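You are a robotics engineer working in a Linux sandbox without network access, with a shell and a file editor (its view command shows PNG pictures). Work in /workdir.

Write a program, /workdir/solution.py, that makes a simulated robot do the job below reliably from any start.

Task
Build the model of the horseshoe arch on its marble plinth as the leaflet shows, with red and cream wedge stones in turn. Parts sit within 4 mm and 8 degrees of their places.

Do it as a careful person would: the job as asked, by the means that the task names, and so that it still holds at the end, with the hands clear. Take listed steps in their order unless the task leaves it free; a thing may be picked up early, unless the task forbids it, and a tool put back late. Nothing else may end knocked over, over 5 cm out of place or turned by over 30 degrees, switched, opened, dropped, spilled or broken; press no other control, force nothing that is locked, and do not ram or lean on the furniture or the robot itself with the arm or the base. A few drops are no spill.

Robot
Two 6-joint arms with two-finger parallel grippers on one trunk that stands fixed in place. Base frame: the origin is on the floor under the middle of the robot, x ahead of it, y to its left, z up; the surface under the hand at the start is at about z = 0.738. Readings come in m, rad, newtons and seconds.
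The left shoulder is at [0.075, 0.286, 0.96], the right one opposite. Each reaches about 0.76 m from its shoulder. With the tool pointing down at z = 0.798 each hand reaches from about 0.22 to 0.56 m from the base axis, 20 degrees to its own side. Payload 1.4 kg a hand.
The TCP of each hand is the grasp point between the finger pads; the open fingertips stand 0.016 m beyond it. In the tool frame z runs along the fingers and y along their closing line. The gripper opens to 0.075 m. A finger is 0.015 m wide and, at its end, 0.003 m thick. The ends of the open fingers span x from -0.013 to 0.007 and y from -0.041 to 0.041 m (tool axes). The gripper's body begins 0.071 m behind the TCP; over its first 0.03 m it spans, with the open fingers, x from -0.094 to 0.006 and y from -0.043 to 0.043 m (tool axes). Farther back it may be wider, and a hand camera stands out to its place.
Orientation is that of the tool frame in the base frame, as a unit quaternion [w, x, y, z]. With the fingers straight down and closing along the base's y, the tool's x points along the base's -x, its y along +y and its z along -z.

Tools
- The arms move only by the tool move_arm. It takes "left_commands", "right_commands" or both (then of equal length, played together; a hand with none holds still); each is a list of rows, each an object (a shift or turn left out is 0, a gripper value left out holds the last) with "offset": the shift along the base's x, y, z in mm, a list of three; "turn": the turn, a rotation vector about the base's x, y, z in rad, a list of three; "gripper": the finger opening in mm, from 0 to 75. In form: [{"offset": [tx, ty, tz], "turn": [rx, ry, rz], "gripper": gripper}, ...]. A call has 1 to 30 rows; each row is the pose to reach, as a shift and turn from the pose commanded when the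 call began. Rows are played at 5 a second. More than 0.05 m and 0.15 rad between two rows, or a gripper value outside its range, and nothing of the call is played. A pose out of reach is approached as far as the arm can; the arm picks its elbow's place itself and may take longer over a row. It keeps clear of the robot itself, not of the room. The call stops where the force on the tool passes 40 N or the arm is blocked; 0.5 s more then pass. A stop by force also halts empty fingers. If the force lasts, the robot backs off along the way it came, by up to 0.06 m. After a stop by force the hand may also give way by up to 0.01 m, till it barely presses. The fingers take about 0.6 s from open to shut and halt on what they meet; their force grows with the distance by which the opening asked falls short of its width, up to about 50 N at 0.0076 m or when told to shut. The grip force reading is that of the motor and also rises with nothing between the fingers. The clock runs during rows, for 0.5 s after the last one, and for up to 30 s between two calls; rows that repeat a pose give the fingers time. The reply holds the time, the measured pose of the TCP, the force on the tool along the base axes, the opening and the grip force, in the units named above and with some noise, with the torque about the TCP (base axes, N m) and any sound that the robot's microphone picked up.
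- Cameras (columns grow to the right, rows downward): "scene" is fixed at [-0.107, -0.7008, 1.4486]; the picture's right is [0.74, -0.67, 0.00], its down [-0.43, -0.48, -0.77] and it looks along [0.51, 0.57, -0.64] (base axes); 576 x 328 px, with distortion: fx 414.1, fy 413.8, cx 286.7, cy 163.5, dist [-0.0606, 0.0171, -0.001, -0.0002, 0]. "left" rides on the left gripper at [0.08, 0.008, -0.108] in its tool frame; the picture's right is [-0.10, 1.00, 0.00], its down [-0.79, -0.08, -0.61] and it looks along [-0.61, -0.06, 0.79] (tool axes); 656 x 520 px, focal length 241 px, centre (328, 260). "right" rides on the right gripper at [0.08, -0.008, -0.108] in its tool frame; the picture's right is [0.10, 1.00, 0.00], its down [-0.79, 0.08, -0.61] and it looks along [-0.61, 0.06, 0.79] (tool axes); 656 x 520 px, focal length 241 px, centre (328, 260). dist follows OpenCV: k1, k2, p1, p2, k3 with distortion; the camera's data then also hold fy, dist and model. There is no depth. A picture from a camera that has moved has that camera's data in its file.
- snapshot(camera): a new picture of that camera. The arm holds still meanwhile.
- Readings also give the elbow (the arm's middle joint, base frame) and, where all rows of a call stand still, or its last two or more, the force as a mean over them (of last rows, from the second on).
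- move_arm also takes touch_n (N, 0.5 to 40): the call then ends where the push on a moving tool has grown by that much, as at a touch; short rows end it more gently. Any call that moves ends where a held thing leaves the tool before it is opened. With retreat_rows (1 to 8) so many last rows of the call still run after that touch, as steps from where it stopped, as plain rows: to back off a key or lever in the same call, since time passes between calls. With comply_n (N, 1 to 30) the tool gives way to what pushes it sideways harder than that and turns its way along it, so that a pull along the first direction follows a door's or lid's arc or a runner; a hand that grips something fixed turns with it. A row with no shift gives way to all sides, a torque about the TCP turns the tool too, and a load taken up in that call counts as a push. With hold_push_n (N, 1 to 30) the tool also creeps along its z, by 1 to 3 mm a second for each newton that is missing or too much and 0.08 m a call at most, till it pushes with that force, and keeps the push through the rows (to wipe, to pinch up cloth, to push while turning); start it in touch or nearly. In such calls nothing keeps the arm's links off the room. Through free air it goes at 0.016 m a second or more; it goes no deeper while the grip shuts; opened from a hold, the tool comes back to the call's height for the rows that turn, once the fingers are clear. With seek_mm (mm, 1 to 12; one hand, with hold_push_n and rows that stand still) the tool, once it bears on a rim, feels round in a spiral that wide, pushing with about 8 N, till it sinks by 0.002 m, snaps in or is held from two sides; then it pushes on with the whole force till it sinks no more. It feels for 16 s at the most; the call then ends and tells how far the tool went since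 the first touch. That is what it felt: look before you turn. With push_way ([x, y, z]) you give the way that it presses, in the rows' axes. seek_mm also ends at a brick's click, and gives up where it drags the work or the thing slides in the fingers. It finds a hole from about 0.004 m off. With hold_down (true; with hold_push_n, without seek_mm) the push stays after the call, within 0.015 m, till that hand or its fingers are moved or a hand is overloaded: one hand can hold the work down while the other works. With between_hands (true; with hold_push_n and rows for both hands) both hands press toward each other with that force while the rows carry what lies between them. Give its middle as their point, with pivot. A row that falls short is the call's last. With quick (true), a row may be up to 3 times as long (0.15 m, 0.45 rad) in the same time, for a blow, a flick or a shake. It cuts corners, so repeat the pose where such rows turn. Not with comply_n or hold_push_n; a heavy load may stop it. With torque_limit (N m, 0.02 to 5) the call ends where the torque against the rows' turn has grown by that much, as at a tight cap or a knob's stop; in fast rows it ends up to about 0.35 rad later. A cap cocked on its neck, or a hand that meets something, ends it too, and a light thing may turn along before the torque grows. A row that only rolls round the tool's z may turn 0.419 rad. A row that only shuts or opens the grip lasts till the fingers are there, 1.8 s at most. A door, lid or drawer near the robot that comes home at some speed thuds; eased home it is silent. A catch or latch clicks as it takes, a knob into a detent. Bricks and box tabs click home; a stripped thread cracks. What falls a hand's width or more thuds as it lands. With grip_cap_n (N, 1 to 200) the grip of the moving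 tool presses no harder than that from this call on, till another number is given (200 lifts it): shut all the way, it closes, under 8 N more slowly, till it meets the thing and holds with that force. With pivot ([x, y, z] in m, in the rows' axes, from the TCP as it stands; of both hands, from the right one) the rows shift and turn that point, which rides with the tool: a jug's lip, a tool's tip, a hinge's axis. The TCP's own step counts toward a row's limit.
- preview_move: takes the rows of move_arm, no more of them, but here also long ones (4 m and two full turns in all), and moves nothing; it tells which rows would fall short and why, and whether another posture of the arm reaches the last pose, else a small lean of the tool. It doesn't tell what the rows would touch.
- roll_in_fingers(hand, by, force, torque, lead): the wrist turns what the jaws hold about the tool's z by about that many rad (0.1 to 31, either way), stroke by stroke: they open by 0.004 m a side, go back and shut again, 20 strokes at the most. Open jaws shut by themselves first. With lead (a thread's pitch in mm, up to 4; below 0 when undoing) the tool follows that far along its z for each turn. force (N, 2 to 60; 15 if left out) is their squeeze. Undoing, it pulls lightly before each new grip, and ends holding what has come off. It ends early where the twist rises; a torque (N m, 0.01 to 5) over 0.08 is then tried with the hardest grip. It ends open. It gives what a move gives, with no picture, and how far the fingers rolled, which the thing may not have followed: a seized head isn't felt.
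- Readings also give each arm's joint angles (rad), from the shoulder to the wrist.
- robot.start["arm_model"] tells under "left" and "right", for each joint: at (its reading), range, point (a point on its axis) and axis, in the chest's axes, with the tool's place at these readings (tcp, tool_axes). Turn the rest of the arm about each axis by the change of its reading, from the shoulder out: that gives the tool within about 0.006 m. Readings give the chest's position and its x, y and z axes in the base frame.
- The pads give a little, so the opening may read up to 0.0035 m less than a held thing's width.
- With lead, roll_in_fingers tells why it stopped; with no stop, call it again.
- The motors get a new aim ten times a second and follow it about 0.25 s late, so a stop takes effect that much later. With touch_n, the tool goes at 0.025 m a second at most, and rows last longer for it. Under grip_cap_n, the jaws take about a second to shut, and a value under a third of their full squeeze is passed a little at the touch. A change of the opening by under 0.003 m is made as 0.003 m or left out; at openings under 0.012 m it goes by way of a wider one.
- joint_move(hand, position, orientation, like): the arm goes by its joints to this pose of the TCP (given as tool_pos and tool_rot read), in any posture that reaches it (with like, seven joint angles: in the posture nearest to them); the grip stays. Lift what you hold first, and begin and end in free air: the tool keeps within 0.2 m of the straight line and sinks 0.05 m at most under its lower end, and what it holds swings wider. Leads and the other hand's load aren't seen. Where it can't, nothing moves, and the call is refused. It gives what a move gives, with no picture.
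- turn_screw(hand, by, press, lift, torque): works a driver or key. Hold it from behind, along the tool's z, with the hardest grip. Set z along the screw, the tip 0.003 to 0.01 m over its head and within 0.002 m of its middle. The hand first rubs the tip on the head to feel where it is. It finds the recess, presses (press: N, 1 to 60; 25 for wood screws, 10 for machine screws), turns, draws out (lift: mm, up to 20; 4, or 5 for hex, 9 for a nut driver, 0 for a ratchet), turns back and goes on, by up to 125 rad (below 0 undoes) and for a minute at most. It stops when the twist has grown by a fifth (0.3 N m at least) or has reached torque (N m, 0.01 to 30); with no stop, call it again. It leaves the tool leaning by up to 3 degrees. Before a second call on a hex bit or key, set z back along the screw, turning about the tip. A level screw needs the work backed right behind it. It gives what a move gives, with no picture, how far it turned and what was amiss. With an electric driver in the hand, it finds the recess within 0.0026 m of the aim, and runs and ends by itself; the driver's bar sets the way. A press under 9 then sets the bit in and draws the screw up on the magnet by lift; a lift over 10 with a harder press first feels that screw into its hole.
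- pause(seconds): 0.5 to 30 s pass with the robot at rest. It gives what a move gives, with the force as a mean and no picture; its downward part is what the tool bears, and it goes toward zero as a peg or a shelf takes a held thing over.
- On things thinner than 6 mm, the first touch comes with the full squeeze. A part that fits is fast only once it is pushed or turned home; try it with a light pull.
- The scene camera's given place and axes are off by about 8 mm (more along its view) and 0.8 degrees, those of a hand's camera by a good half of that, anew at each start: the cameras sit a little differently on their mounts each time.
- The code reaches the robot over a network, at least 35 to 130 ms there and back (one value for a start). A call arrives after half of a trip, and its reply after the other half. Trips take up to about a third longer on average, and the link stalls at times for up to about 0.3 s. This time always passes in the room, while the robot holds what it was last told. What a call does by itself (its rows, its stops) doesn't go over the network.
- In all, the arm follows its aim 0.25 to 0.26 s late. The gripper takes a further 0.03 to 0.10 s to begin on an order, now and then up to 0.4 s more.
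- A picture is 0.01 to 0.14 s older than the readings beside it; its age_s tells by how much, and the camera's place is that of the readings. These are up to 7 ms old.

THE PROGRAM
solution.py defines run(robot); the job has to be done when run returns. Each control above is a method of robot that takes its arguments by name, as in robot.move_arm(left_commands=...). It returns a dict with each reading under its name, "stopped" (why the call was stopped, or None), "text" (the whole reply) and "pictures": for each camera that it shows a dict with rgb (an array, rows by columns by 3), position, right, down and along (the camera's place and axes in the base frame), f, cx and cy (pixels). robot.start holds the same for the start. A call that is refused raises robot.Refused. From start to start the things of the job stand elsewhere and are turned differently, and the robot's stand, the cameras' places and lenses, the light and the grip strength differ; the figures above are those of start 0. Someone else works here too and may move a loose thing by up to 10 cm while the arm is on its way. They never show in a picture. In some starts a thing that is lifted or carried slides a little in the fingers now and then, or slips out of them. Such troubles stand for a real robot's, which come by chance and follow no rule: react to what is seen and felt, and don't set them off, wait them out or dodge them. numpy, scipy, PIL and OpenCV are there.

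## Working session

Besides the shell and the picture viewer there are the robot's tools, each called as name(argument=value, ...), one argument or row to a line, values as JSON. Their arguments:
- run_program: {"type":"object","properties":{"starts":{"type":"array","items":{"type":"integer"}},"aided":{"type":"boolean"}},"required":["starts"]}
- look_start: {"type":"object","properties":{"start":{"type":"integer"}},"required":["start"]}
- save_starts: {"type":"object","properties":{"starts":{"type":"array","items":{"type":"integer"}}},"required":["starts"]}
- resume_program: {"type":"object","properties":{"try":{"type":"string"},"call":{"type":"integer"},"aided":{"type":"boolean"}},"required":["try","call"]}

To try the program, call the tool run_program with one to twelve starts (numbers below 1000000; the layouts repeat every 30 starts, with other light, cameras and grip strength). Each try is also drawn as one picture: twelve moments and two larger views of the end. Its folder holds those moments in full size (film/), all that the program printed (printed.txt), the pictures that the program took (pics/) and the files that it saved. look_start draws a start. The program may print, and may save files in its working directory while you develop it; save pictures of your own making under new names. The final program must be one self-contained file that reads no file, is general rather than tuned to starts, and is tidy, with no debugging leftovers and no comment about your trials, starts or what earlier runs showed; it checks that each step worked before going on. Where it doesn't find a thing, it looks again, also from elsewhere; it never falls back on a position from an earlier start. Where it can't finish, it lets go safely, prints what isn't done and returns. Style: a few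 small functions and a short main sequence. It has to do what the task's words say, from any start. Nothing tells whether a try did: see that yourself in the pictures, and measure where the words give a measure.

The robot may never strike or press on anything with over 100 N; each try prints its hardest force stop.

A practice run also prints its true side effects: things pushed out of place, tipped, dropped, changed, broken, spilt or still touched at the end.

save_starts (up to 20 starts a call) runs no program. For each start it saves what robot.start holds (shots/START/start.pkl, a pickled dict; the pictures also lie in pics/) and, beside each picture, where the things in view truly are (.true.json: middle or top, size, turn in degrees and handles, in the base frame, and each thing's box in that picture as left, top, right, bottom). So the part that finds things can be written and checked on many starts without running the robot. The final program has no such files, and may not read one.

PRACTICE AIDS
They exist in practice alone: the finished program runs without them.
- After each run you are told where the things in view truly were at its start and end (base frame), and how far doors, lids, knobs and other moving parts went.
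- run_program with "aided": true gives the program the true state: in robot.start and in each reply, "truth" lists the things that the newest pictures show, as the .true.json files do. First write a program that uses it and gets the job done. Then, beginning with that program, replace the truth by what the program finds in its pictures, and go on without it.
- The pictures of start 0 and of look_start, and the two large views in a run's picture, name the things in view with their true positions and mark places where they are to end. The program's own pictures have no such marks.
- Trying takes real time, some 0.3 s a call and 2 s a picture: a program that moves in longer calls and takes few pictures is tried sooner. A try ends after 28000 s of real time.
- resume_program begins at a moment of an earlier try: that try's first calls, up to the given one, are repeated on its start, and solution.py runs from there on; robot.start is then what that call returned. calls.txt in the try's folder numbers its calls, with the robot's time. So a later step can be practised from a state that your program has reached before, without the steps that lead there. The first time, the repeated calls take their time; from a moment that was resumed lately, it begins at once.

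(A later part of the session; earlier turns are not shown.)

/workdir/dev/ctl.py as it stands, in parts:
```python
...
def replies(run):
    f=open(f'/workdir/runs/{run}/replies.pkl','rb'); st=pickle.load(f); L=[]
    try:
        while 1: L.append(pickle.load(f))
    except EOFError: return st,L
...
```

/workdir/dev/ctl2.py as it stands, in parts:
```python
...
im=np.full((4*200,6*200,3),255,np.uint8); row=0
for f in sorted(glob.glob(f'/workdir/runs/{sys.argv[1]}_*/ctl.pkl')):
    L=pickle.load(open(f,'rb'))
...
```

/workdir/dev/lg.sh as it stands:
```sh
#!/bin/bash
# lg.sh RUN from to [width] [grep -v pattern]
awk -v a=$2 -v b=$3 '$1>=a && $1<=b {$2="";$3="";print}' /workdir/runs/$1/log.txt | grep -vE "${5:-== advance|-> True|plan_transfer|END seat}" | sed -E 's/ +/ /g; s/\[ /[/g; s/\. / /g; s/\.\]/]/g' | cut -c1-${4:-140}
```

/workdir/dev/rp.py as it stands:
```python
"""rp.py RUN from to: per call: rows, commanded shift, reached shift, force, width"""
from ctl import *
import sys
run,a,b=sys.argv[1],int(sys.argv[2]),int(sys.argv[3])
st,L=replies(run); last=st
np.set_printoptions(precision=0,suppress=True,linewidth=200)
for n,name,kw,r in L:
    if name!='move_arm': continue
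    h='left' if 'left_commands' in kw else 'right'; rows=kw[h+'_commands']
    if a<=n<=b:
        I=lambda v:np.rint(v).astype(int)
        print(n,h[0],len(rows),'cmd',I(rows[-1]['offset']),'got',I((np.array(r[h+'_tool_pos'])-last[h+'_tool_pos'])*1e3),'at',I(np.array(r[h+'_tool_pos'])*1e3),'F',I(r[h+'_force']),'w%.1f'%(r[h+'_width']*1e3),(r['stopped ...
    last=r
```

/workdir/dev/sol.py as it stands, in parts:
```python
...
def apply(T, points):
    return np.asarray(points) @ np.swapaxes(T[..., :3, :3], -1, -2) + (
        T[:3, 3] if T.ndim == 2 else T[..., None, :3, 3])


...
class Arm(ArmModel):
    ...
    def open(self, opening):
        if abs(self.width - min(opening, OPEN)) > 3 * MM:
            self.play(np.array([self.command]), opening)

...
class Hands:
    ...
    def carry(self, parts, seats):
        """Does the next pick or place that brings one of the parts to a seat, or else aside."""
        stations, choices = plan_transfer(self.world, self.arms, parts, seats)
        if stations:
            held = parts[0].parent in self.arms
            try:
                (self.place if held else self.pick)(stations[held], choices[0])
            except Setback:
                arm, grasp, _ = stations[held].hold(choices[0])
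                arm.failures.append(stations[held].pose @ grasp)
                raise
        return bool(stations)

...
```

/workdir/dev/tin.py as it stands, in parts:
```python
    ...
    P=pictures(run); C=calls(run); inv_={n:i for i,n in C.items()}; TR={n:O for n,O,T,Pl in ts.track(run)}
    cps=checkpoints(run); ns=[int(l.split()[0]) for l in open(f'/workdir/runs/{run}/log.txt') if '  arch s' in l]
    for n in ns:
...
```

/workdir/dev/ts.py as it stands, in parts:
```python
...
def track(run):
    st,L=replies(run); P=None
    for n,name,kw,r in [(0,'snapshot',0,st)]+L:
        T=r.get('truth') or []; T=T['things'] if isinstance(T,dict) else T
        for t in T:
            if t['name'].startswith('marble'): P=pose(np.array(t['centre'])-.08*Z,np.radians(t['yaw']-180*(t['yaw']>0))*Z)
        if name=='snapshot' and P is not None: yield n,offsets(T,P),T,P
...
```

run_program(
  starts=[60,61,62,63,64,66,67,68,69,70,71,72],
  aided=true,
)

```text
start 60: the program ran to its end; ended at 1016 s after 461 calls; force stops 0; side effects: none; picture: runs/019_start60/film.png
truly, at the start (base frame, m): marble plinth middle [0.475, -0.041, 0.825], turned 88.0 degrees; column foot middle [0.228, 0.153, 0.753], turned -4.0 degrees; column shaft middle [0.297, -0.111, 0.78], turned -164.0 degrees; column capital middle [0.319, 0.173, 0.757], turned 177.0 degrees; springer block middle [0.588, 0.163, 0.763], turned 98.0 degrees; column foot middle [0.558, -0.441, 0.753], turned -87.0 degrees; column shaft middle [0.418, -0.517, 0.78], turned -31.0 degrees; column capital middle [0.407, -0.227, 0.757], turned -112.0 degrees; springer block middle [0.375, -0.37, 0.763], turned -90.0 degrees; tympanum panel middle [0.506, 0.279, 0.789], turned 20.0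 degrees; red wedge stone middle [0.243, 0.079, 0.758], turned -70.0 degrees; cream wedge stone middle [0.338, -0.203, 0.758], turned -78.0 degrees; red wedge stone middle [0.481, 0.166, 0.758], turned -64.0 degrees; cream wedge stone middle [0.337, -0.277, 0.758], turned -79.0 degrees; red wedge stone middle [0.361, -0.052, 0.758], turned -58.0 degrees; cream wedge stone middle [0.387, 0.066, 0.758], turned -92.0 degrees
truly, at the end (base frame, m): marble plinth middle [0.475, -0.041, 0.825], turned 88.0 degrees; column shaft middle [0.473, -0.112, 0.818], turned 87.0 degrees; column capital middle [0.477, 0.031, 0.865], turned 162.0 degrees; springer block middle [0.476, 0.027, 0.895], turned 88.0 degrees; column foot middle [0.472, -0.113, 0.775], turned -56.0 degrees; column shaft middle [0.477, 0.031, 0.818], turned 20.0 degrees; column capital middle [0.473, -0.113, 0.865], turned -99.0 degrees; springer block middle [0.472, -0.109, 0.895], turned -91.0 degrees; tympanum panel middle [0.474, -0.041, 0.93], turned -92.0 degrees; red wedge stone middle [0.475, 0.006, 0.969], turned -91.0 degrees; cream wedge stone middle [0.474, -0.016, 0.982], turned 89.0 degrees; red wedge stone middle [0.476, 0.032, 0.926], turned -91.0 degrees; cream wedge stone middle [0.472, -0.106, 0.949], turned -91.0 degrees; red wedge stone middle [0.472, -0.089, 0.969], turned -91.0 degrees; cream wedge stone middle [0.472, -0.067, 0.982], turned 88.0 degrees; red wedge stone middle [0.473, -0.042, 0.986], turned 88.0 degrees
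0 setbacks; calls 461 pics 175 cpu 165 MB 217 real 1392; The arch is built.

start 61: the program ran to its end; ended at 1914 s after 656 calls; force stops 0; side effects: none; picture: runs/019_start61/film.png
truly, at the start (base frame, m): marble plinth middle [0.447, -0.021, 0.812], turned -95.0 degrees; column foot middle [0.582, 0.044, 0.74], turned -99.0 degrees; column shaft middle [0.546, 0.324, 0.767], turned 74.0 degrees; column capital middle [0.48, 0.362, 0.744], turned -179.0 degrees; springer block middle [0.611, 0.193, 0.75], turned 98.0 degrees; column foot middle [0.51, -0.407, 0.74], turned 81.0 degrees; column shaft middle [0.37, -0.371, 0.767], turned -121.0 degrees; column capital middle [0.514, -0.343, 0.744], turned 96.0 degrees; springer block middle [0.372, -0.453, 0.75], turned -112.0 degrees; tympanum panel middle [0.325, 0.33, 0.776], turned 11.0 degrees; red wedge stone middle [0.313, 0.151, 0.745], turned -74.0 degrees; cream wedge stone middle [0.44, -0.251, 0.745], turned -57.0 degrees; red wedge stone middle [0.55, 0.225, 0.745], turned -90.0 degrees; cream wedge stone middle [0.311, -0.282, 0.745], turned -117.0 degrees; red wedge stone middle [0.341, -0.132, 0.745], turned -100.0 degrees; cream wedge stone middle [0.384, 0.208, 0.745], turned -118.0 degrees
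truly, at the end (base frame, m): marble plinth middle [0.447, -0.021, 0.812], turned -95.0 degrees; springer block middle [0.453, 0.046, 0.882], turned 85.0 degrees; column foot middle [0.44, -0.093, 0.762], turned 120.0 degrees; column shaft middle [0.441, -0.093, 0.805], turned -9.0 degrees; column capital middle [0.44, -0.093, 0.852], turned 132.0 degrees; springer block middle [0.441, -0.089, 0.882], turned -95.0 degrees; tympanum panel middle [0.558, -0.183, 0.769], turned -70.0 degrees; cream wedge stone middle [0.44, -0.251, 0.745], turned -57.0 degrees; red wedge stone middle [0.55, 0.225, 0.745], turned -90.0 degrees; cream wedge stone middle [0.311, -0.282, 0.745], turned -117.0 degrees; red wedge stone middle [0.341, -0.132, 0.745], turned -100.0 degrees; red wedge stone middle [0.379, -0.217, 0.745], turned -79.0 degrees
10 setbacks; calls 656 pics 241 cpu 739 MB 222 real 2535; Not in place: tympanum panel, red wedge stone, red wedge stone, cream wedge stone, cream wedge stone, red wedge stone, red wedge stone, cream wedge stone, cream wedge stone, red wedge stone

start 62: the program ran to its end; ended at 2634 s after 1409 calls; force stops 0; side effects: arch wedge7 is still touched; picture: runs/019_start62/film.png
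truly, at the start (base frame, m): marble plinth middle [0.524, 0.047, 0.816], turned -125.0 degrees; column foot middle [0.528, 0.404, 0.744], turned 124.0 degrees; column shaft middle [0.435, 0.453, 0.771], turned -6.0 degrees; column capital middle [0.703, 0.401, 0.748], turned -175.0 degrees; springer block middle [0.488, 0.231, 0.754], turned -147.0 degrees; column foot middle [0.387, -0.338, 0.744], turned 179.0 degrees; column shaft middle [0.622, -0.165, 0.771], turned 109.0 degrees; column capital middle [0.636, -0.225, 0.748], turned 172.0 degrees; springer block middle [0.487, -0.139, 0.754], turned 59.0 degrees; tympanum panel middle [0.432, 0.538, 0.781], turned -159.0 degrees; red wedge stone middle [0.358, 0.217, 0.749], turned -110.0 degrees; cream wedge stone middle [0.396, -0.14, 0.749], turned -82.0 degrees; red wedge stone middle [0.629, 0.322, 0.749], turned -123.0 degrees; cream wedge stone middle [0.426, -0.248, 0.749], turned -110.0 degrees; red wedge stone middle [0.336, 0.019, 0.749], turned -74.0 degrees; cream wedge stone middle [0.455, 0.315, 0.749], turned -107.0 degrees
truly, at the end (base frame, m): marble plinth middle [0.48, 0.111, 0.816], turned -139.0 degrees; column foot middle [0.426, 0.064, 0.766], turned 75.0 degrees; column shaft middle [0.427, 0.063, 0.809], turned -95.0 degrees; column capital middle [0.535, 0.159, 0.856], turned 170.0 degrees; springer block middle [0.429, 0.066, 0.886], turned -140.0 degrees; column foot middle [0.534, 0.159, 0.766], turned 44.0 degrees; column shaft middle [0.535, 0.159, 0.809], turned 121.0 degrees; column capital middle [0.426, 0.063, 0.856], turned -110.0 degrees; springer block middle [0.532, 0.155, 0.886], turned 46.0 degrees; tympanum panel middle [0.481, 0.11, 0.921], turned -140.0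 degrees; red wedge stone middle [0.425, 0.062, 0.917], turned 40.0 degrees; cream wedge stone middle [0.396, -0.14, 0.749], turned -82.0 degrees; red wedge stone middle [0.629, 0.322, 0.749], turned -123.0 degrees; cream wedge stone middle [0.432, 0.068, 0.941], turned -140.0 degrees; red wedge stone middle [0.408, 0.356, 0.749], turned 60.0 degrees; cream wedge stone middle [0.455, 0.315, 0.749], turned -107.0 degrees
13 setbacks; calls 1409 pics 595 cpu 350 MB 227 real 4919; stopped by dev

start 63: the program ran to its end; ended at 2604 s after 1099 calls; force stops 0; side effects: none; picture: runs/019_start63/film.png
truly, at the start (base frame, m): marble plinth middle [0.506, 0.128, 0.815], turned -84.0 degrees; column foot middle [0.485, 0.4, 0.743], turned -99.0 degrees; column shaft middle [0.293, 0.168, 0.77], turned 53.0 degrees; column capital middle [0.548, 0.556, 0.747], turned -156.0 degrees; springer block middle [0.4, 0.461, 0.753], turned -152.0 degrees; column foot middle [0.62, -0.252, 0.743], turned -75.0 degrees; column shaft middle [0.464, -0.111, 0.77], turned 64.0 degrees; column capital middle [0.539, -0.156, 0.747], turned -146.0 degrees; springer block middle [0.461, -0.195, 0.753], turned 109.0 degrees; tympanum panel middle [0.379, 0.594, 0.78], turned 141.0 degrees; red wedge stone middle [0.365, 0.289, 0.748], turned -118.0 degrees; cream wedge stone middle [0.351, 0.047, 0.748], turned -63.0 degrees; red wedge stone middle [0.537, 0.353, 0.748], turned -95.0 degrees; cream wedge stone middle [0.388, -0.154, 0.748], turned -81.0 degrees; red wedge stone middle [0.361, 0.141, 0.748], turned -74.0 degrees; cream wedge stone middle [0.468, 0.321, 0.748], turned -120.0 degrees
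truly, at the end (base frame, m): marble plinth middle [0.466, 0.12, 0.815], turned -73.0 degrees; column foot middle [0.445, 0.188, 0.765], turned -120.0 degrees; column shaft middle [0.445, 0.189, 0.808], turned 154.0 degrees; column capital middle [0.444, 0.189, 0.855], turned 155.0 degrees; springer block middle [0.446, 0.185, 0.885], turned 108.0 degrees; column foot middle [0.488, 0.052, 0.765], turned -102.0 degrees; column shaft middle [0.488, 0.052, 0.808], turned 93.0 degrees; column capital middle [0.487, 0.051, 0.855], turned -117.0 degrees; springer block middle [0.487, 0.056, 0.885], turned -73.0 degrees; tympanum panel middle [0.467, 0.121, 0.92], turned 108.0 degrees; red wedge stone middle [0.481, 0.076, 0.959], turned 107.0 degrees; cream wedge stone middle [0.487, 0.06, 0.94], turned -73.0 degrees; red wedge stone middle [0.445, 0.192, 0.916], turned -72.0 degrees; cream wedge stone middle [0.411, -0.099, 0.748], turned 150.0 degrees; red wedge stone middle [0.361, 0.141, 0.748], turned -74.0 degrees; cream wedge stone middle [0.474, 0.098, 0.973], turned 107.0 degrees
2 setbacks; calls 1099 pics 386 cpu 787 MB 229 real 3351; stopped by dev

start 64: the program ran to its end; ended at 1225 s after 560 calls; force stops 0; side effects: none; picture: runs/019_start64/film.png
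truly, at the start (base frame, m): marble plinth middle [0.507, 0.058, 0.828], turned -92.0 degrees; column foot middle [0.471, 0.549, 0.756], turned -80.0 degrees; column shaft middle [0.317, 0.328, 0.783], turned 56.0 degrees; column capital middle [0.509, 0.335, 0.76], turned -128.0 degrees; springer block middle [0.548, 0.508, 0.766], turned 34.0 degrees; column foot middle [0.507, -0.136, 0.756], turned 99.0 degrees; column shaft middle [0.563, -0.335, 0.783], turned -106.0 degrees; column capital middle [0.531, -0.235, 0.76], turned -58.0 degrees; springer block middle [0.547, -0.422, 0.766], turned 55.0 degrees; tympanum panel middle [0.402, 0.367, 0.792], turned 115.0 degrees; red wedge stone middle [0.352, 0.208, 0.761], turned -102.0 degrees; cream wedge stone middle [0.422, -0.156, 0.761], turned -109.0 degrees; red wedge stone middle [0.513, 0.243, 0.761], turned -79.0 degrees; cream wedge stone middle [0.337, -0.234, 0.761], turned -104.0 degrees; red wedge stone middle [0.367, 0.005, 0.761], turned -83.0 degrees; cream wedge stone middle [0.413, 0.229, 0.761], turned -95.0 degrees
truly, at the end (base frame, m): marble plinth middle [0.463, 0.052, 0.828], turned -91.0 degrees; column foot middle [0.464, 0.123, 0.778], turned 83.0 degrees; column shaft middle [0.464, 0.124, 0.821], turned 61.0 degrees; column capital middle [0.464, 0.125, 0.868], turned -173.0 degrees; springer block middle [0.462, -0.015, 0.898], turned -91.0 degrees; column foot middle [0.463, -0.02, 0.778], turned 97.0 degrees; column shaft middle [0.463, -0.02, 0.821], turned -35.0 degrees; column capital middle [0.463, -0.02, 0.868], turned -29.0 degrees; springer block middle [0.463, 0.119, 0.898], turned 90.0 degrees; tympanum panel middle [0.463, 0.052, 0.933], turned 90.0 degrees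; red wedge stone middle [0.464, 0.127, 0.929], turned -90.0 degrees; cream wedge stone middle [0.463, -0.012, 0.952], turned -90.0 degrees; red wedge stone middle [0.463, 0.101, 0.972], turned -90.0 degrees; cream wedge stone middle [0.464, 0.079, 0.985], turned 90.0 degrees; red wedge stone middle [0.463, 0.004, 0.972], turned -90.0 degrees; cream wedge stone middle [0.463, 0.026, 0.985], turned 90.0 degrees
1 setbacks; calls 560 pics 204 cpu 181 MB 199 real 1589; The arch is built.

start 66: the program ran to its end; ended at 1298 s after 558 calls; force stops 0; side effects: none; picture: runs/019_start66/film.png
truly, at the start (base frame, m): marble plinth middle [0.479, -0.019, 0.816], turned -100.0 degrees; column foot middle [0.447, 0.36, 0.744], turned 95.0 degrees; column shaft middle [0.499, 0.237, 0.771], turned -129.0 degrees; column capital middle [0.599, 0.031, 0.748], turned 4.0 degrees; springer block middle [0.75, 0.371, 0.754], turned 1.0 degrees; column foot middle [0.51, -0.349, 0.744], turned -5.0 degrees; column shaft middle [0.679, -0.267, 0.771], turned 134.0 degrees; column capital middle [0.613, -0.176, 0.748], turned -88.0 degrees; springer block middle [0.469, -0.533, 0.754], turned 105.0 degrees; tympanum panel middle [0.543, 0.389, 0.78], turned -128.0 degrees; red wedge stone middle [0.37, 0.238, 0.748], turned -129.0 degrees; cream wedge stone middle [0.452, -0.204, 0.748], turned -98.0 degrees; red wedge stone middle [0.643, 0.166, 0.748], turned -89.0 degrees; cream wedge stone middle [0.33, -0.268, 0.748], turned -106.0 degrees; red wedge stone middle [0.35, -0.041, 0.748], turned -81.0 degrees; cream wedge stone middle [0.423, 0.175, 0.748], turned -93.0 degrees
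truly, at the end (base frame, m): marble plinth middle [0.479, -0.019, 0.816], turned -100.0 degrees; column foot middle [0.49, 0.052, 0.766], turned 116.0 degrees; column shaft middle [0.491, 0.052, 0.809], turned -150.0 degrees; column capital middle [0.49, 0.052, 0.856], turned -48.0 degrees; springer block middle [0.468, -0.086, 0.886], turned -99.0 degrees; column foot middle [0.468, -0.09, 0.766], turned -131.0 degrees; column shaft middle [0.468, -0.091, 0.809], turned 90.0 degrees; column capital middle [0.467, -0.09, 0.856], turned -106.0 degrees; springer block middle [0.49, 0.047, 0.886], turned 81.0 degrees; tympanum panel middle [0.478, -0.019, 0.92], turned 81.0 degrees; red wedge stone middle [0.49, 0.053, 0.916], turned -100.0 degrees; cream wedge stone middle [0.468, -0.083, 0.94], turned -100.0 degrees; red wedge stone middle [0.377, -0.309, 0.748], turned 94.0 degrees; cream wedge stone middle [0.482, 0.006, 0.972], turned 80.0 degrees; cream wedge stone middle [0.474, -0.044, 0.973], turned 81.0 degrees; red wedge stone middle [0.471, -0.067, 0.959], turned -100.0 degrees
11 setbacks; calls 558 pics 209 cpu 243 MB 218 real 1779; Not in place: red wedge stone

start 67: the program ran to its end; ended at 1379 s after 605 calls; force stops 0; side effects: none; picture: runs/019_start67/film.png
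truly, at the start (base frame, m): marble plinth middle [0.474, 0.026, 0.815], turned -96.0 degrees; column foot middle [0.446, 0.279, 0.743], turned -150.0 degrees; column shaft middle [0.532, 0.213, 0.77], turned -132.0 degrees; column capital middle [0.424, 0.381, 0.747], turned 118.0 degrees; springer block middle [0.65, 0.408, 0.753], turned 107.0 degrees; column foot middle [0.424, -0.337, 0.743], turned -118.0 degrees; column shaft middle [0.532, -0.158, 0.77], turned 53.0 degrees; column capital middle [0.481, -0.222, 0.747], turned -177.0 degrees; springer block middle [0.353, -0.37, 0.753], turned 127.0 degrees; tympanum panel middle [0.319, 0.313, 0.779], turned -80.0 degrees; red wedge stone middle [0.31, 0.158, 0.747], turned -67.0 degrees; cream wedge stone middle [0.415, -0.164, 0.747], turned -99.0 degrees; red wedge stone middle [0.569, 0.28, 0.747], turned -102.0 degrees; cream wedge stone middle [0.405, -0.249, 0.747], turned -123.0 degrees; red wedge stone middle [0.479, -0.156, 0.747], turned -68.0 degrees; cream wedge stone middle [0.396, 0.198, 0.747], turned -82.0 degrees
truly, at the end (base frame, m): marble plinth middle [0.421, 0.023, 0.815], turned -99.0 degrees; column foot middle [0.432, 0.095, 0.765], turned 10.0 degrees; column shaft middle [0.433, 0.094, 0.808], turned -125.0 degrees; column capital middle [0.432, 0.094, 0.855], turned -40.0 degrees; springer block middle [0.431, 0.09, 0.885], turned 82.0 degrees; column foot middle [0.41, -0.048, 0.765], turned -100.0 degrees; column shaft middle [0.409, -0.048, 0.808], turned 91.0 degrees; column capital middle [0.41, -0.048, 0.855], turned -151.0 degrees; springer block middle [0.41, -0.044, 0.885], turned -100.0 degrees; tympanum panel middle [0.421, 0.023, 0.919], turned -99.0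 degrees; red wedge stone middle [0.433, 0.096, 0.915], turned -100.0 degrees; cream wedge stone middle [0.417, -0.003, 0.971], turned -99.0 degrees; red wedge stone middle [0.414, -0.025, 0.958], turned 81.0 degrees; cream wedge stone middle [0.412, -0.041, 0.939], turned -99.0 degrees; red wedge stone middle [0.429, 0.07, 0.958], turned 81.0 degrees; cream wedge stone middle [0.432, 0.087, 0.939], turned -100.0 degrees
1 setbacks; calls 605 pics 235 cpu 302 MB 217 real 2101; The arch is built.

start 68: the program ran to its end; ended at 1172 s after 523 calls; force stops 0; side effects: none; picture: runs/019_start68/film.png
truly, at the start (base frame, m): marble plinth middle [0.498, -0.049, 0.82], turned -104.0 degrees; column foot middle [0.547, 0.173, 0.748], turned 56.0 degrees; column shaft middle [0.434, 0.363, 0.775], turned -95.0 degrees; column capital middle [0.586, 0.268, 0.752], turned 89.0 degrees; springer block middle [0.509, 0.381, 0.758], turned 8.0 degrees; column foot middle [0.606, -0.15, 0.748], turned -178.0 degrees; column shaft middle [0.626, -0.238, 0.775], turned 34.0 degrees; column capital middle [0.362, -0.198, 0.752], turned 8.0 degrees; springer block middle [0.459, -0.414, 0.758], turned -165.0 degrees; tympanum panel middle [0.351, 0.39, 0.784], turned 67.0 degrees; red wedge stone middle [0.447, 0.246, 0.752], turned -86.0 degrees; cream wedge stone middle [0.467, -0.272, 0.752], turned -118.0 degrees; red wedge stone middle [0.517, 0.256, 0.752], turned -83.0 degrees; cream wedge stone middle [0.366, -0.292, 0.752], turned -116.0 degrees; red wedge stone middle [0.387, -0.065, 0.752], turned -78.0 degrees; cream wedge stone middle [0.427, 0.168, 0.752], turned -102.0 degrees
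truly, at the end (base frame, m): marble plinth middle [0.498, -0.049, 0.82], turned -104.0 degrees; column foot middle [0.516, 0.021, 0.77], turned -5.0 degrees; column shaft middle [0.516, 0.021, 0.813], turned -166.0 degrees; column capital middle [0.516, 0.021, 0.86], turned 63.0 degrees; springer block middle [0.515, 0.016, 0.89], turned 76.0 degrees; column foot middle [0.48, -0.119, 0.77], turned -176.0 degrees; column shaft middle [0.481, -0.119, 0.813], turned 55.0 degrees; column capital middle [0.481, -0.119, 0.86], turned -39.0 degrees; springer block middle [0.482, -0.115, 0.89], turned -104.0 degrees; tympanum panel middle [0.498, -0.05, 0.924], turned -104.0 degrees; red wedge stone middle [0.487, -0.096, 0.964], turned -104.0 degrees; cream wedge stone middle [0.504, -0.025, 0.976], turned 76.0 degrees; red wedge stone middle [0.517, 0.023, 0.92], turned -104.0 degrees; cream wedge stone middle [0.484, -0.112, 0.944], turned -104.0 degrees; red wedge stone middle [0.498, -0.049, 0.981], turned 76.0 degrees; cream wedge stone middle [0.493, -0.075, 0.977], turned -104.0 degrees
0 setbacks; calls 523 pics 193 cpu 204 MB 227 real 1587; The arch is built.

start 69: the program ran to its end; ended at 2613 s after 1011 calls; force stops 0; side effects: arch wedge8 on the floor; picture: runs/019_start69/film.png
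truly, at the start (base frame, m): marble plinth middle [0.461, 0.027, 0.817], turned -94.0 degrees; column foot middle [0.489, 0.412, 0.745], turned -171.0 degrees; column shaft middle [0.408, 0.278, 0.772], turned 12.0 degrees; column capital middle [0.479, 0.278, 0.749], turned -117.0 degrees; springer block middle [0.331, 0.131, 0.755], turned 172.0 degrees; column foot middle [0.333, -0.327, 0.745], turned -49.0 degrees; column shaft middle [0.465, -0.412, 0.772], turned 92.0 degrees; column capital middle [0.34, -0.246, 0.749], turned 106.0 degrees; springer block middle [0.444, -0.318, 0.755], turned 146.0 degrees; tympanum panel middle [0.244, 0.443, 0.781], turned -82.0 degrees; red wedge stone middle [0.251, 0.19, 0.75], turned -93.0 degrees; cream wedge stone middle [0.33, -0.025, 0.75], turned -56.0 degrees; red wedge stone middle [0.423, 0.35, 0.75], turned -102.0 degrees; cream wedge stone middle [0.38, -0.156, 0.75], turned -89.0 degrees; red wedge stone middle [0.262, 0.007, 0.75], turned -76.0 degrees; cream wedge stone middle [0.316, 0.228, 0.75], turned -58.0 degrees
truly, at the end (base frame, m): marble plinth middle [0.461, 0.027, 0.817], turned -94.0 degrees; column foot middle [0.465, 0.098, 0.767], turned 154.0 degrees; column shaft middle [0.465, 0.099, 0.81], turned -126.0 degrees; column capital middle [0.465, 0.099, 0.857], turned 179.0 degrees; springer block middle [0.465, 0.095, 0.887], turned 86.0 degrees; column foot middle [0.456, -0.045, 0.767], turned -154.0 degrees; column shaft middle [0.457, -0.046, 0.81], turned 82.0 degrees; column capital middle [0.456, -0.045, 0.857], turned 46.0 degrees; tympanum panel middle [0.46, 0.027, 0.922], turned 86.0 degrees; red wedge stone middle [0.466, 0.101, 0.918], turned -94.0 degrees; cream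 wedge stone middle [0.465, 0.091, 0.941], turned -94.0 degrees; arch leaflet middle [0.637, 0.177, 0.87], turned -91.0 degrees
10 setbacks; calls 1011 pics 374 cpu 680 MB 224 real 3284; stopped by dev

start 70: the program ran to its end; ended at 1695 s after 773 calls; force stops 0; side effects: none; picture: runs/019_start70/film.png
truly, at the start (base frame, m): marble plinth middle [0.537, 0.043, 0.824], turned -98.0 degrees; column foot middle [0.754, 0.336, 0.752], turned 72.0 degrees; column shaft middle [0.616, -0.06, 0.779], turned 74.0 degrees; column capital middle [0.492, 0.419, 0.756], turned 36.0 degrees; springer block middle [0.461, 0.313, 0.762], turned 68.0 degrees; column foot middle [0.522, -0.237, 0.752], turned -102.0 degrees; column shaft middle [0.488, -0.368, 0.779], turned -4.0 degrees; column capital middle [0.343, -0.22, 0.756], turned 53.0 degrees; springer block middle [0.589, -0.323, 0.762], turned -116.0 degrees; tympanum panel middle [0.63, 0.392, 0.788], turned -109.0 degrees; red wedge stone middle [0.439, 0.156, 0.756], turned -86.0 degrees; cream wedge stone middle [0.451, -0.204, 0.756], turned -127.0 degrees; red wedge stone middle [0.575, 0.255, 0.756], turned -128.0 degrees; cream wedge stone middle [0.462, -0.307, 0.756], turned -117.0 degrees; red wedge stone middle [0.493, -0.131, 0.756], turned -90.0 degrees; cream wedge stone middle [0.441, 0.243, 0.756], turned -96.0 degrees
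truly, at the end (base frame, m): marble plinth middle [0.493, 0.051, 0.824], turned -84.0 degrees; column foot middle [0.487, 0.122, 0.774], turned 15.0 degrees; column shaft middle [0.487, 0.122, 0.817], turned 69.0 degrees; column capital middle [0.486, 0.122, 0.864], turned -44.0 degrees; springer block middle [0.499, -0.017, 0.894], turned -85.0 degrees; column foot middle [0.5, -0.021, 0.774], turned 9.0 degrees; column shaft middle [0.5, -0.022, 0.817], turned 71.0 degrees; column capital middle [0.5, -0.021, 0.864], turned 136.0 degrees; springer block middle [0.487, 0.118, 0.894], turned 96.0 degrees; tympanum panel middle [0.493, 0.05, 0.928], turned 95.0 degrees; red wedge stone middle [0.487, 0.125, 0.924], turned -85.0 degrees; cream wedge stone middle [0.495, 0.024, 0.98], turned -85.0 degrees; red wedge stone middle [0.497, 0.002, 0.967], turned 95.0 degrees; cream wedge stone middle [0.49, 0.076, 0.98], turned -85.0 degrees; red wedge stone middle [0.488, 0.098, 0.967], turned 95.0 degrees; cream wedge stone middle [0.487, 0.115, 0.948], turned -85.0 degrees
3 setbacks; calls 773 pics 295 cpu 251 MB 213 real 2515; The arch is built.

start 71: the program ran to its end; ended at 1729 s after 544 calls; force stops 0; side effects: none; picture: runs/019_start71/film.png
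truly, at the start (base frame, m): marble plinth middle [0.435, 0.118, 0.827], turned 121.0 degrees; column foot middle [0.302, 0.39, 0.755], turned -161.0 degrees; column shaft middle [0.611, 0.546, 0.782], turned -15.0 degrees; column capital middle [0.482, 0.517, 0.759], turned 73.0 degrees; springer block middle [0.641, 0.352, 0.765], turned 157.0 degrees; column foot middle [0.501, -0.285, 0.755], turned -147.0 degrees; column shaft middle [0.279, 0.253, 0.782], turned -22.0 degrees; column capital middle [0.239, -0.151, 0.759], turned 90.0 degrees; springer block middle [0.322, -0.309, 0.765], turned 41.0 degrees; tympanum panel middle [0.328, 0.538, 0.791], turned -123.0 degrees; red wedge stone middle [0.39, 0.379, 0.76], turned -74.0 degrees; cream wedge stone middle [0.313, -0.089, 0.76], turned -76.0 degrees; red wedge stone middle [0.527, 0.399, 0.76], turned -101.0 degrees; cream wedge stone middle [0.383, -0.171, 0.76], turned -71.0 degrees; red wedge stone middle [0.265, 0.098, 0.76], turned -80.0 degrees; cream wedge stone middle [0.449, 0.333, 0.76], turned -82.0 degrees
truly, at the end (base frame, m): marble plinth middle [0.435, 0.118, 0.827], turned 121.0 degrees; column foot middle [0.398, 0.18, 0.777], turned 129.0 degrees; column shaft middle [0.472, 0.057, 0.82], turned -74.0 degrees; column capital middle [0.397, 0.179, 0.867], turned 31.0 degrees; springer block middle [0.4, 0.176, 0.897], turned 122.0 degrees; column shaft middle [0.398, 0.179, 0.82], turned 38.0 degrees; column capital middle [0.473, 0.057, 0.867], turned 138.0 degrees; springer block middle [0.322, -0.309, 0.765], turned 41.0 degrees; tympanum panel middle [0.328, 0.538, 0.791], turned -123.0 degrees; red wedge stone middle [0.39, 0.379, 0.76], turned -74.0 degrees; red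 wedge stone middle [0.527, 0.399, 0.76], turned -101.0 degrees; red wedge stone middle [0.265, 0.098, 0.76], turned -80.0 degrees; red wedge stone middle [0.497, -0.097, 0.76], turned -88.0 degrees; cream wedge stone middle [0.252, 0.179, 0.76], turned -67.0 degrees
9 setbacks; calls 544 pics 216 cpu 694 MB 200 real 2356; Not in place: springer block, tympanum panel, red wedge stone, red wedge stone, cream wedge stone, cream wedge stone, red wedge stone, red wedge stone, cream wedge stone, cream wedge stone, red wedge stone

start 72: the program ran to its end; ended at 1048 s after 477 calls; force stops 0; side effects: none; picture: runs/019_start72/film.png
truly, at the start (base frame, m): marble plinth middle [0.484, 0.04, 0.815], turned -85.0 degrees; column foot middle [0.367, 0.325, 0.743], turned 50.0 degrees; column shaft middle [0.488, 0.259, 0.77], turned -43.0 degrees; column capital middle [0.528, 0.338, 0.747], turned -137.0 degrees; springer block middle [0.654, 0.36, 0.753], turned -40.0 degrees; column foot middle [0.434, -0.343, 0.743], turned -101.0 degrees; column shaft middle [0.596, -0.113, 0.77], turned 47.0 degrees; column capital middle [0.511, -0.171, 0.747], turned 88.0 degrees; springer block middle [0.65, -0.306, 0.753], turned 42.0 degrees; tympanum panel middle [0.448, 0.424, 0.78], turned -97.0 degrees; red wedge stone middle [0.381, 0.226, 0.748], turned -72.0 degrees; cream wedge stone middle [0.432, -0.151, 0.748], turned -91.0 degrees; red wedge stone middle [0.629, 0.241, 0.748], turned -70.0 degrees; cream wedge stone middle [0.418, -0.27, 0.748], turned -67.0 degrees; red wedge stone middle [0.379, -0.071, 0.748], turned -76.0 degrees; cream wedge stone middle [0.439, 0.229, 0.748], turned -91.0 degrees
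truly, at the end (base frame, m): marble plinth middle [0.484, 0.04, 0.815], turned -85.0 degrees; column foot middle [0.478, 0.112, 0.765], turned -18.0 degrees; column shaft middle [0.478, 0.112, 0.808], turned -28.0 degrees; column capital middle [0.478, 0.112, 0.855], turned -163.0 degrees; springer block middle [0.489, -0.028, 0.885], turned -86.0 degrees; column foot middle [0.49, -0.032, 0.765], turned -69.0 degrees; column shaft middle [0.49, -0.032, 0.808], turned 111.0 degrees; column capital middle [0.49, -0.032, 0.855], turned 109.0 degrees; springer block middle [0.478, 0.107, 0.885], turned 95.0 degrees; tympanum panel middle [0.483, 0.039, 0.92], turned 95.0 degrees; red wedge stone middle [0.478, 0.114, 0.916], turned -86.0 degrees; cream wedge stone middle [0.481, 0.065, 0.972], turned 95.0 degrees; red wedge stone middle [0.483, 0.04, 0.977], turned 94.0 degrees; cream wedge stone middle [0.488, -0.025, 0.939], turned -85.0 degrees; red wedge stone middle [0.489, -0.036, 0.916], turned -85.0 degrees; cream wedge stone middle [0.485, 0.014, 0.972], turned 95.0 degrees
0 setbacks; calls 477 pics 181 cpu 162 MB 200 real 1389; The arch is built.
```

```bash
cd /workdir/dev; export OMP_NUM_THREADS=1; cat > sc.py <<'E'
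"""sc.py PREFIX: last true offsets per seat and the setbacks"""
from ts import *
import glob,re
for d in sorted(glob.glob(f'/workdir/runs/{sys.argv[1]}_*')):
    run=d.split('/')[-1]; last={}
    for n,O,T,P in track(run): last.update(O)
    w=sorted(last,key=lambda i:-norm(last[i][0]))[:2]
    print(run[4:],len(last),*[f"s{i}:{norm(last[i][0]):.1f}" for i in w],'yaw %.0f'%max([abs(last[i][2]) for i in last if i>5]+[0]),end=' | ')
    prev=None
    for l in open(d+'/log.txt'):
        if 'PRINT Setback' in l:
            t=l.split('Setback: ')[1].strip().replace('the ','').replace(' wedge stone','')[:45]
            print(l.split()[0] if t==prev else f"; {t} {l.split()[0]}",end=' '); prev=t
    print()
E
python sc.py 019
```

```text
start60 15 s15:2.2 s16:1.9 yaw 1 | 
start61 8 s1:0.8 s0:0.8 yaw 0 | ; tympanum panel slipped out of fingers 226 ; a tympanum panel was not found 274 322 370 418 466 514 564 610 656 
start62 12 s10:3.0 s8:1.6 yaw 5 | ; plinth was moved 64 ; column capital slipped out of fingers 238 ; column capital slid in fingers 288 ; red did not go in 535 593 653 711 840 900 960 ; cream did not go in 1289 1347 1409 
start63 14 s11:2.7 s15:2.5 yaw 1 | ; springer block slipped out of fingers 310 ; cream slipped out of fingers 634 
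start64 15 s10:2.2 s16:1.8 yaw 1 | ; red slid in fingers 314 
start66 15 s17:9.5 s9:2.2 yaw 1 | ; red slid in fingers 519 521 ; plinth was moved 530 530 530 530 530 550 550 550 550 
start67 16 s13:1.6 s15:1.5 yaw 1 | ; column capital slipped out of fingers 133 
start68 18 s10:1.8 s15:1.8 yaw 1 | 
start69 16 s9:3.4 s16:2.2 yaw 0 | ; cream is not where it was 450 ; cream slid in fingers 467 ; red slipped out of fingers 541 ; a red was not found 748 791 835 879 923 967 1011 
start70 16 s13:2.3 s15:2.2 yaw 1 | ; column foot is not where it was 100 ; red did not go in 663 723 
start71 7 s4:1.2 s5:1.2 yaw 1 | ; a springer block was not found 224 264 304 344 384 424 464 504 544 
start72 15 s9:3.6 s11:2.0 yaw 1 | 
```

```bash
cd /workdir/dev; export OMP_NUM_THREADS=1; ./lg.sh 019_start61 214 240 150; python rp.py 019_start61 222 228; cat > tt.py <<'E'
"""tt.py RUN name from to: truth of things with that name when it changes"""
from ts import *
seen=[]
for n,O,T,P in track(sys.argv[1]):
    for t in T:
        if sys.argv[2] in t['name'] and all(norm(np.array(t['centre'])-s)>.003 for s in seen):
            seen.append(np.array(t['centre']))
            if int(sys.argv[3])<=n<=int(sys.argv[4]): print(n,t['centre'],'tilt',t['tilt'],'yaw',t['yaw'],'local',(apply(inv(P),t['centre'])*1e3).round())
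E
python tt.py 019_start61 tymp 200 300; cat mont.py
```

```text
215 pic83 l off [0.8 -0.4 1.4] [-1 1 1] w51.0 n18 mar 0.33/0.2 tym 0.91/1.0 cre 0.87/1.0
218 pic84 l off [0.6 -0.1 36.4] [-1 -2 2] w51.0 n18 mar 0.32/0.2 tym 0.98/1.0 cre 0.84/1.0
220 pic85 l off [-0 -1.1 34.5] [1 5 2] w51.0 n18 mar 0.35/0.2 tym 0.98/1.0 cre 0.85/1.0
223 pic86 l off [-1.6 0.4 33 ] [2 2 2] w36.7 n18 mar 0.38/0.2 tym 1.03/1.0 cre 0.81/1.0 load [-0.3 0.2 -0 -1.8 -1.4 3.9]
223 -> [[St(tympanum [326 336 777]) St(tympanum [450 -16 878])] [120]]
223 place St(tympanum [450 -16 878]) 120 left tilt 42 grip [-0.5 -0.2 92.3] w37 cost 4.4 q [30 41 55 66 53 -57]
226 forget tympanum[499 36]
226 !! SETBACK the tympanum panel slipped out of the fingers
226 PRINT Setback: the tympanum panel slipped out of the fingers
226 look_at [499 36 763]
228 pic87 l off [-0.3 -3.3 -0.8] [-4 -1 -12] w50.7 n17 mar 0.72/0.4 spr 0.73/1.0 cap 0.60/0.5 LOW red[612 -158]
228 look_at [226 -424 763]
231 pic88 r off [0.2 0.2 -1.4] [4 3 -3] w44.0 n17 mar 0.59/0.3 cre 0.69/1.0 red 0.74/1.0 LOW red[612 -158]
231 look_at [303 453 763]
234 pic89 l off [-1.4 2.1 1 ] [5 -2 7] w50.7 n17 mar 0.57/0.2 cre 0.72/1.0 red 0.92/0.7
234 look_at [524 -450 763]
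237 pic90 r off [-3.8 -0.9 -0.7] [2 12 -7] w44.0 n17 mar 0.62/0.2 cre 0.81/1.0 sha 0.80/0.1 LOW red[612 -158]
237 look_at [601 427 763]
240 pic91 l off [-3.4 -1 2.1] [0 0 1] w50.7 n17 red 0.71/1.0
240 look_at [224 18 763]
222 l 7 cmd [ 8  1 47] got [-1  0 39] at [318 328 866] F [-2  0 -3] w36.7  
224 l 19 cmd [ 121 -341  184] got [ 163 -285  220] at [ 481   42 1086] F [-3  1 -2] w36.7  
225 l 10 cmd [33 54 63] got [4 1 9] at [ 485   43 1095] F [ 0  2 -2] w25.2 stopped in row 2 (left hand): the held thing left the tool; the commanded pose is now the measured one ['heard: thud']
226 l 1 cmd [0 0 0] got [ 1 -1  3] at [ 487   42 1098] F [0 0 1] w50.7  
227 l 10 cmd [ -26   90 -129] got [ -26   89 -133] at [461 131 966] F [ 9 -3  3] w50.7  
223 [0.324, 0.331, 0.815] tilt 0 yaw 11.0 local [-340. -153.   83.]
228 [0.558, -0.183, 0.769] tilt 63 yaw -70.0 local [152. 125.  37.]
"""mont.py RUN pics... [crop=x,y,w,h] [raw] [cols=n] [s=scale]-> tmp/m.png"""
import sys,cv2,numpy as np,glob
run=sys.argv[1]; a=sys.argv[2:]; o=dict(x.split('=') for x in a if '=' in x)
x,y,w,h=map(int,o.get('crop','228,160,200,200').split(',')); cols=int(o.get('cols',3)); s=float(o.get('s',2))
ims=[]
for n in [int(v) for v in a if v.isdigit()]:
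    if 'raw' in a:
        f=[f for f in sorted(glob.glob(f'/workdir/runs/{run}/pics/*.png')) if not f.split('/')[-1].startswith('000')][n-1]
        im=cv2.imread(f)[y:y+h,x:x+w]
    else: im=cv2.imread(f'/workdir/runs/{run}/ov/{n:03d}.jpg')[2*y:2*(y+h),2*x:2*(x+w)]
    im=cv2.resize(im,(int(w*s),int(h*s)),interpolation=cv2.INTER_CUBIC); cv2.putText(im,str(n),(3,14),0,.5,(255,255,0)); ims.append(im)
cols=min(cols,len(ims)); ims+=[0*ims[0]]*(-len(ims)%cols)
cv2.imwrite('/workdir/tmp/m.png',np.vstack([np.hstack(ims[i:i+cols]) for i in range(0,len(ims),cols)]))
```

```bash
cd /workdir/dev; export OMP_NUM_THREADS=1; ./lg.sh 019_start61 212 214 190; python rp.py 019_start61 214 221; python - <<'E'
from ctl import *
st,L=replies('019_start61')
for n,name,kw,r in L:
    if n==217: print([l for l in r['text'].split('\n') if not l.startswith(('right','chest'))])
E
python mont.py 019_start61 83 84 87 88 crop=100,40,456,380 s=1.2 cols=2
```

```text
213 pic82 l off [0.4 1.5 2.1] [1 4 1] w54.0 n18 mar 0.80/0.4 spr 0.73/1.0 cap 0.59/0.5
213 arch s6[0.1,-0.1,-0.2]0m74 s7[-0.1,-0.,-0.3]0m70
213 -> [[St(tympanum [327 335 738]) St(tympanum [450 -16 878])] [53]]
213 pick St(tympanum [327 335 738]) 53 left tilt 42 grip [0 0 58] w37 cost 2.1 q [-4 -0 165 -24 95 6]
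214 l 16 cmd [ -18  362 -145] got [ -19  361 -145] at [320 328 834] F [ 1 -1  2] w51.0  
216 l 9 cmd [-1  0  0] got [-2  0 -2] at [318 328 831] F [ 0  0 -1] w51.0  
217 l 20 cmd [  0   0 -41] got [ 2  0 -3] at [320 328 829] F [0 0 1] w51.0  
219 l 14 cmd [0 0 0] got [-1 -1 -2] at [319 327 827] F [ 1 -1 -2] w51.0  
221 l 3 cmd [0 0 0] got [0 0 0] at [319 328 827] F [-1 -2  0] w36.7  
['time: 482.7', 'left_tool_pos: [0.3195, 0.3279, 0.8286]', 'left_tool_rot: [0.339, -0.096, 0.935, 0.033]', 'left_force: [0.2, 0.3, 1.0]', 'left_moment: [0.01, 0.03, -0.02]', 'left_width: 0.051', 'left_gripper_force: 0.0', 'left_joint angles: [-0.072, -0.227, 0.0, 2.808, -0.131, 1.653, 0.103]', 'left_elbow: [0.0209, 0.2969, 1.2171]', "left hand out of reach, approached as far as the arm can: row 2 (row 2: the arm would meet the robot's body; short by 0.006 m and 0.0 rad)", "left joints allow a turn about the tool's z of: [0.0, -1.92]"]
```

View /workdir/tmp/m.png

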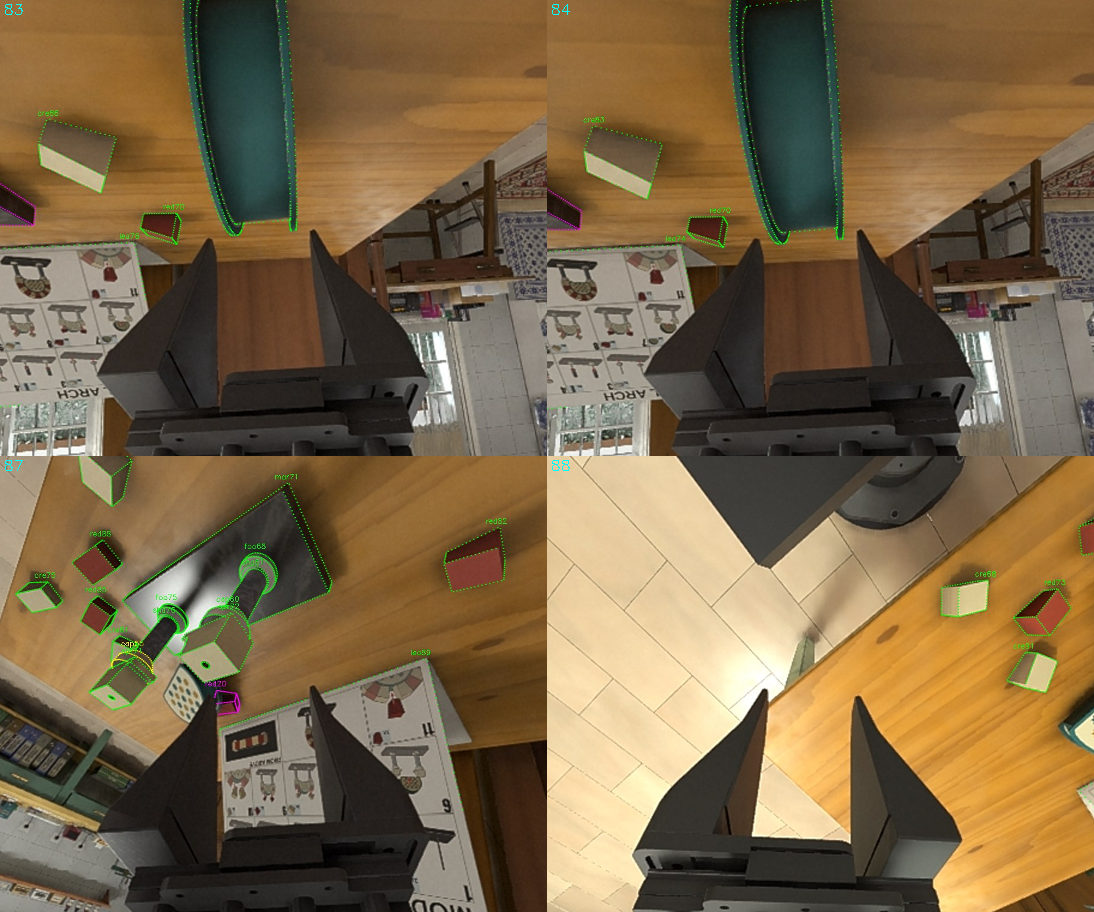

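```bash
cd /workdir/dev; export OMP_NUM_THREADS=1; cat > oor.py <<'E'
from ctl import *
import glob,re,collections
for d in sorted(glob.glob(f'/workdir/runs/{sys.argv[1]}_*')):
    run=d.split('/')[-1]; st,L=replies(run); out=collections.defaultdict(list)
    for n,name,kw,r in L:
        for l in r['text'].split('\n'):
            if 'out of reach' in l or 'short by' in l:
                h=l.split()[0]
                for why,a,b in re.findall(r"row \d+: ([^;]*); short by ([\d.]+) m and ([\d.]+) rad",l)[:1]:
                    out[why].append(f"{n}{h[0]}:{float(a)*1e3:.0f}/{float(b):.2f}")
    for k,v in out.items(): print(run,k,len(v),*v[:12])
E
python oor.py '01[89]'
```

```text
019_start61 the arm would meet the robot's body 1 217l:6/0.00
019_start61 joint 4 at its end (1 is at the shoulder) 2 224l:24/0.10 225l:4/0.00
```

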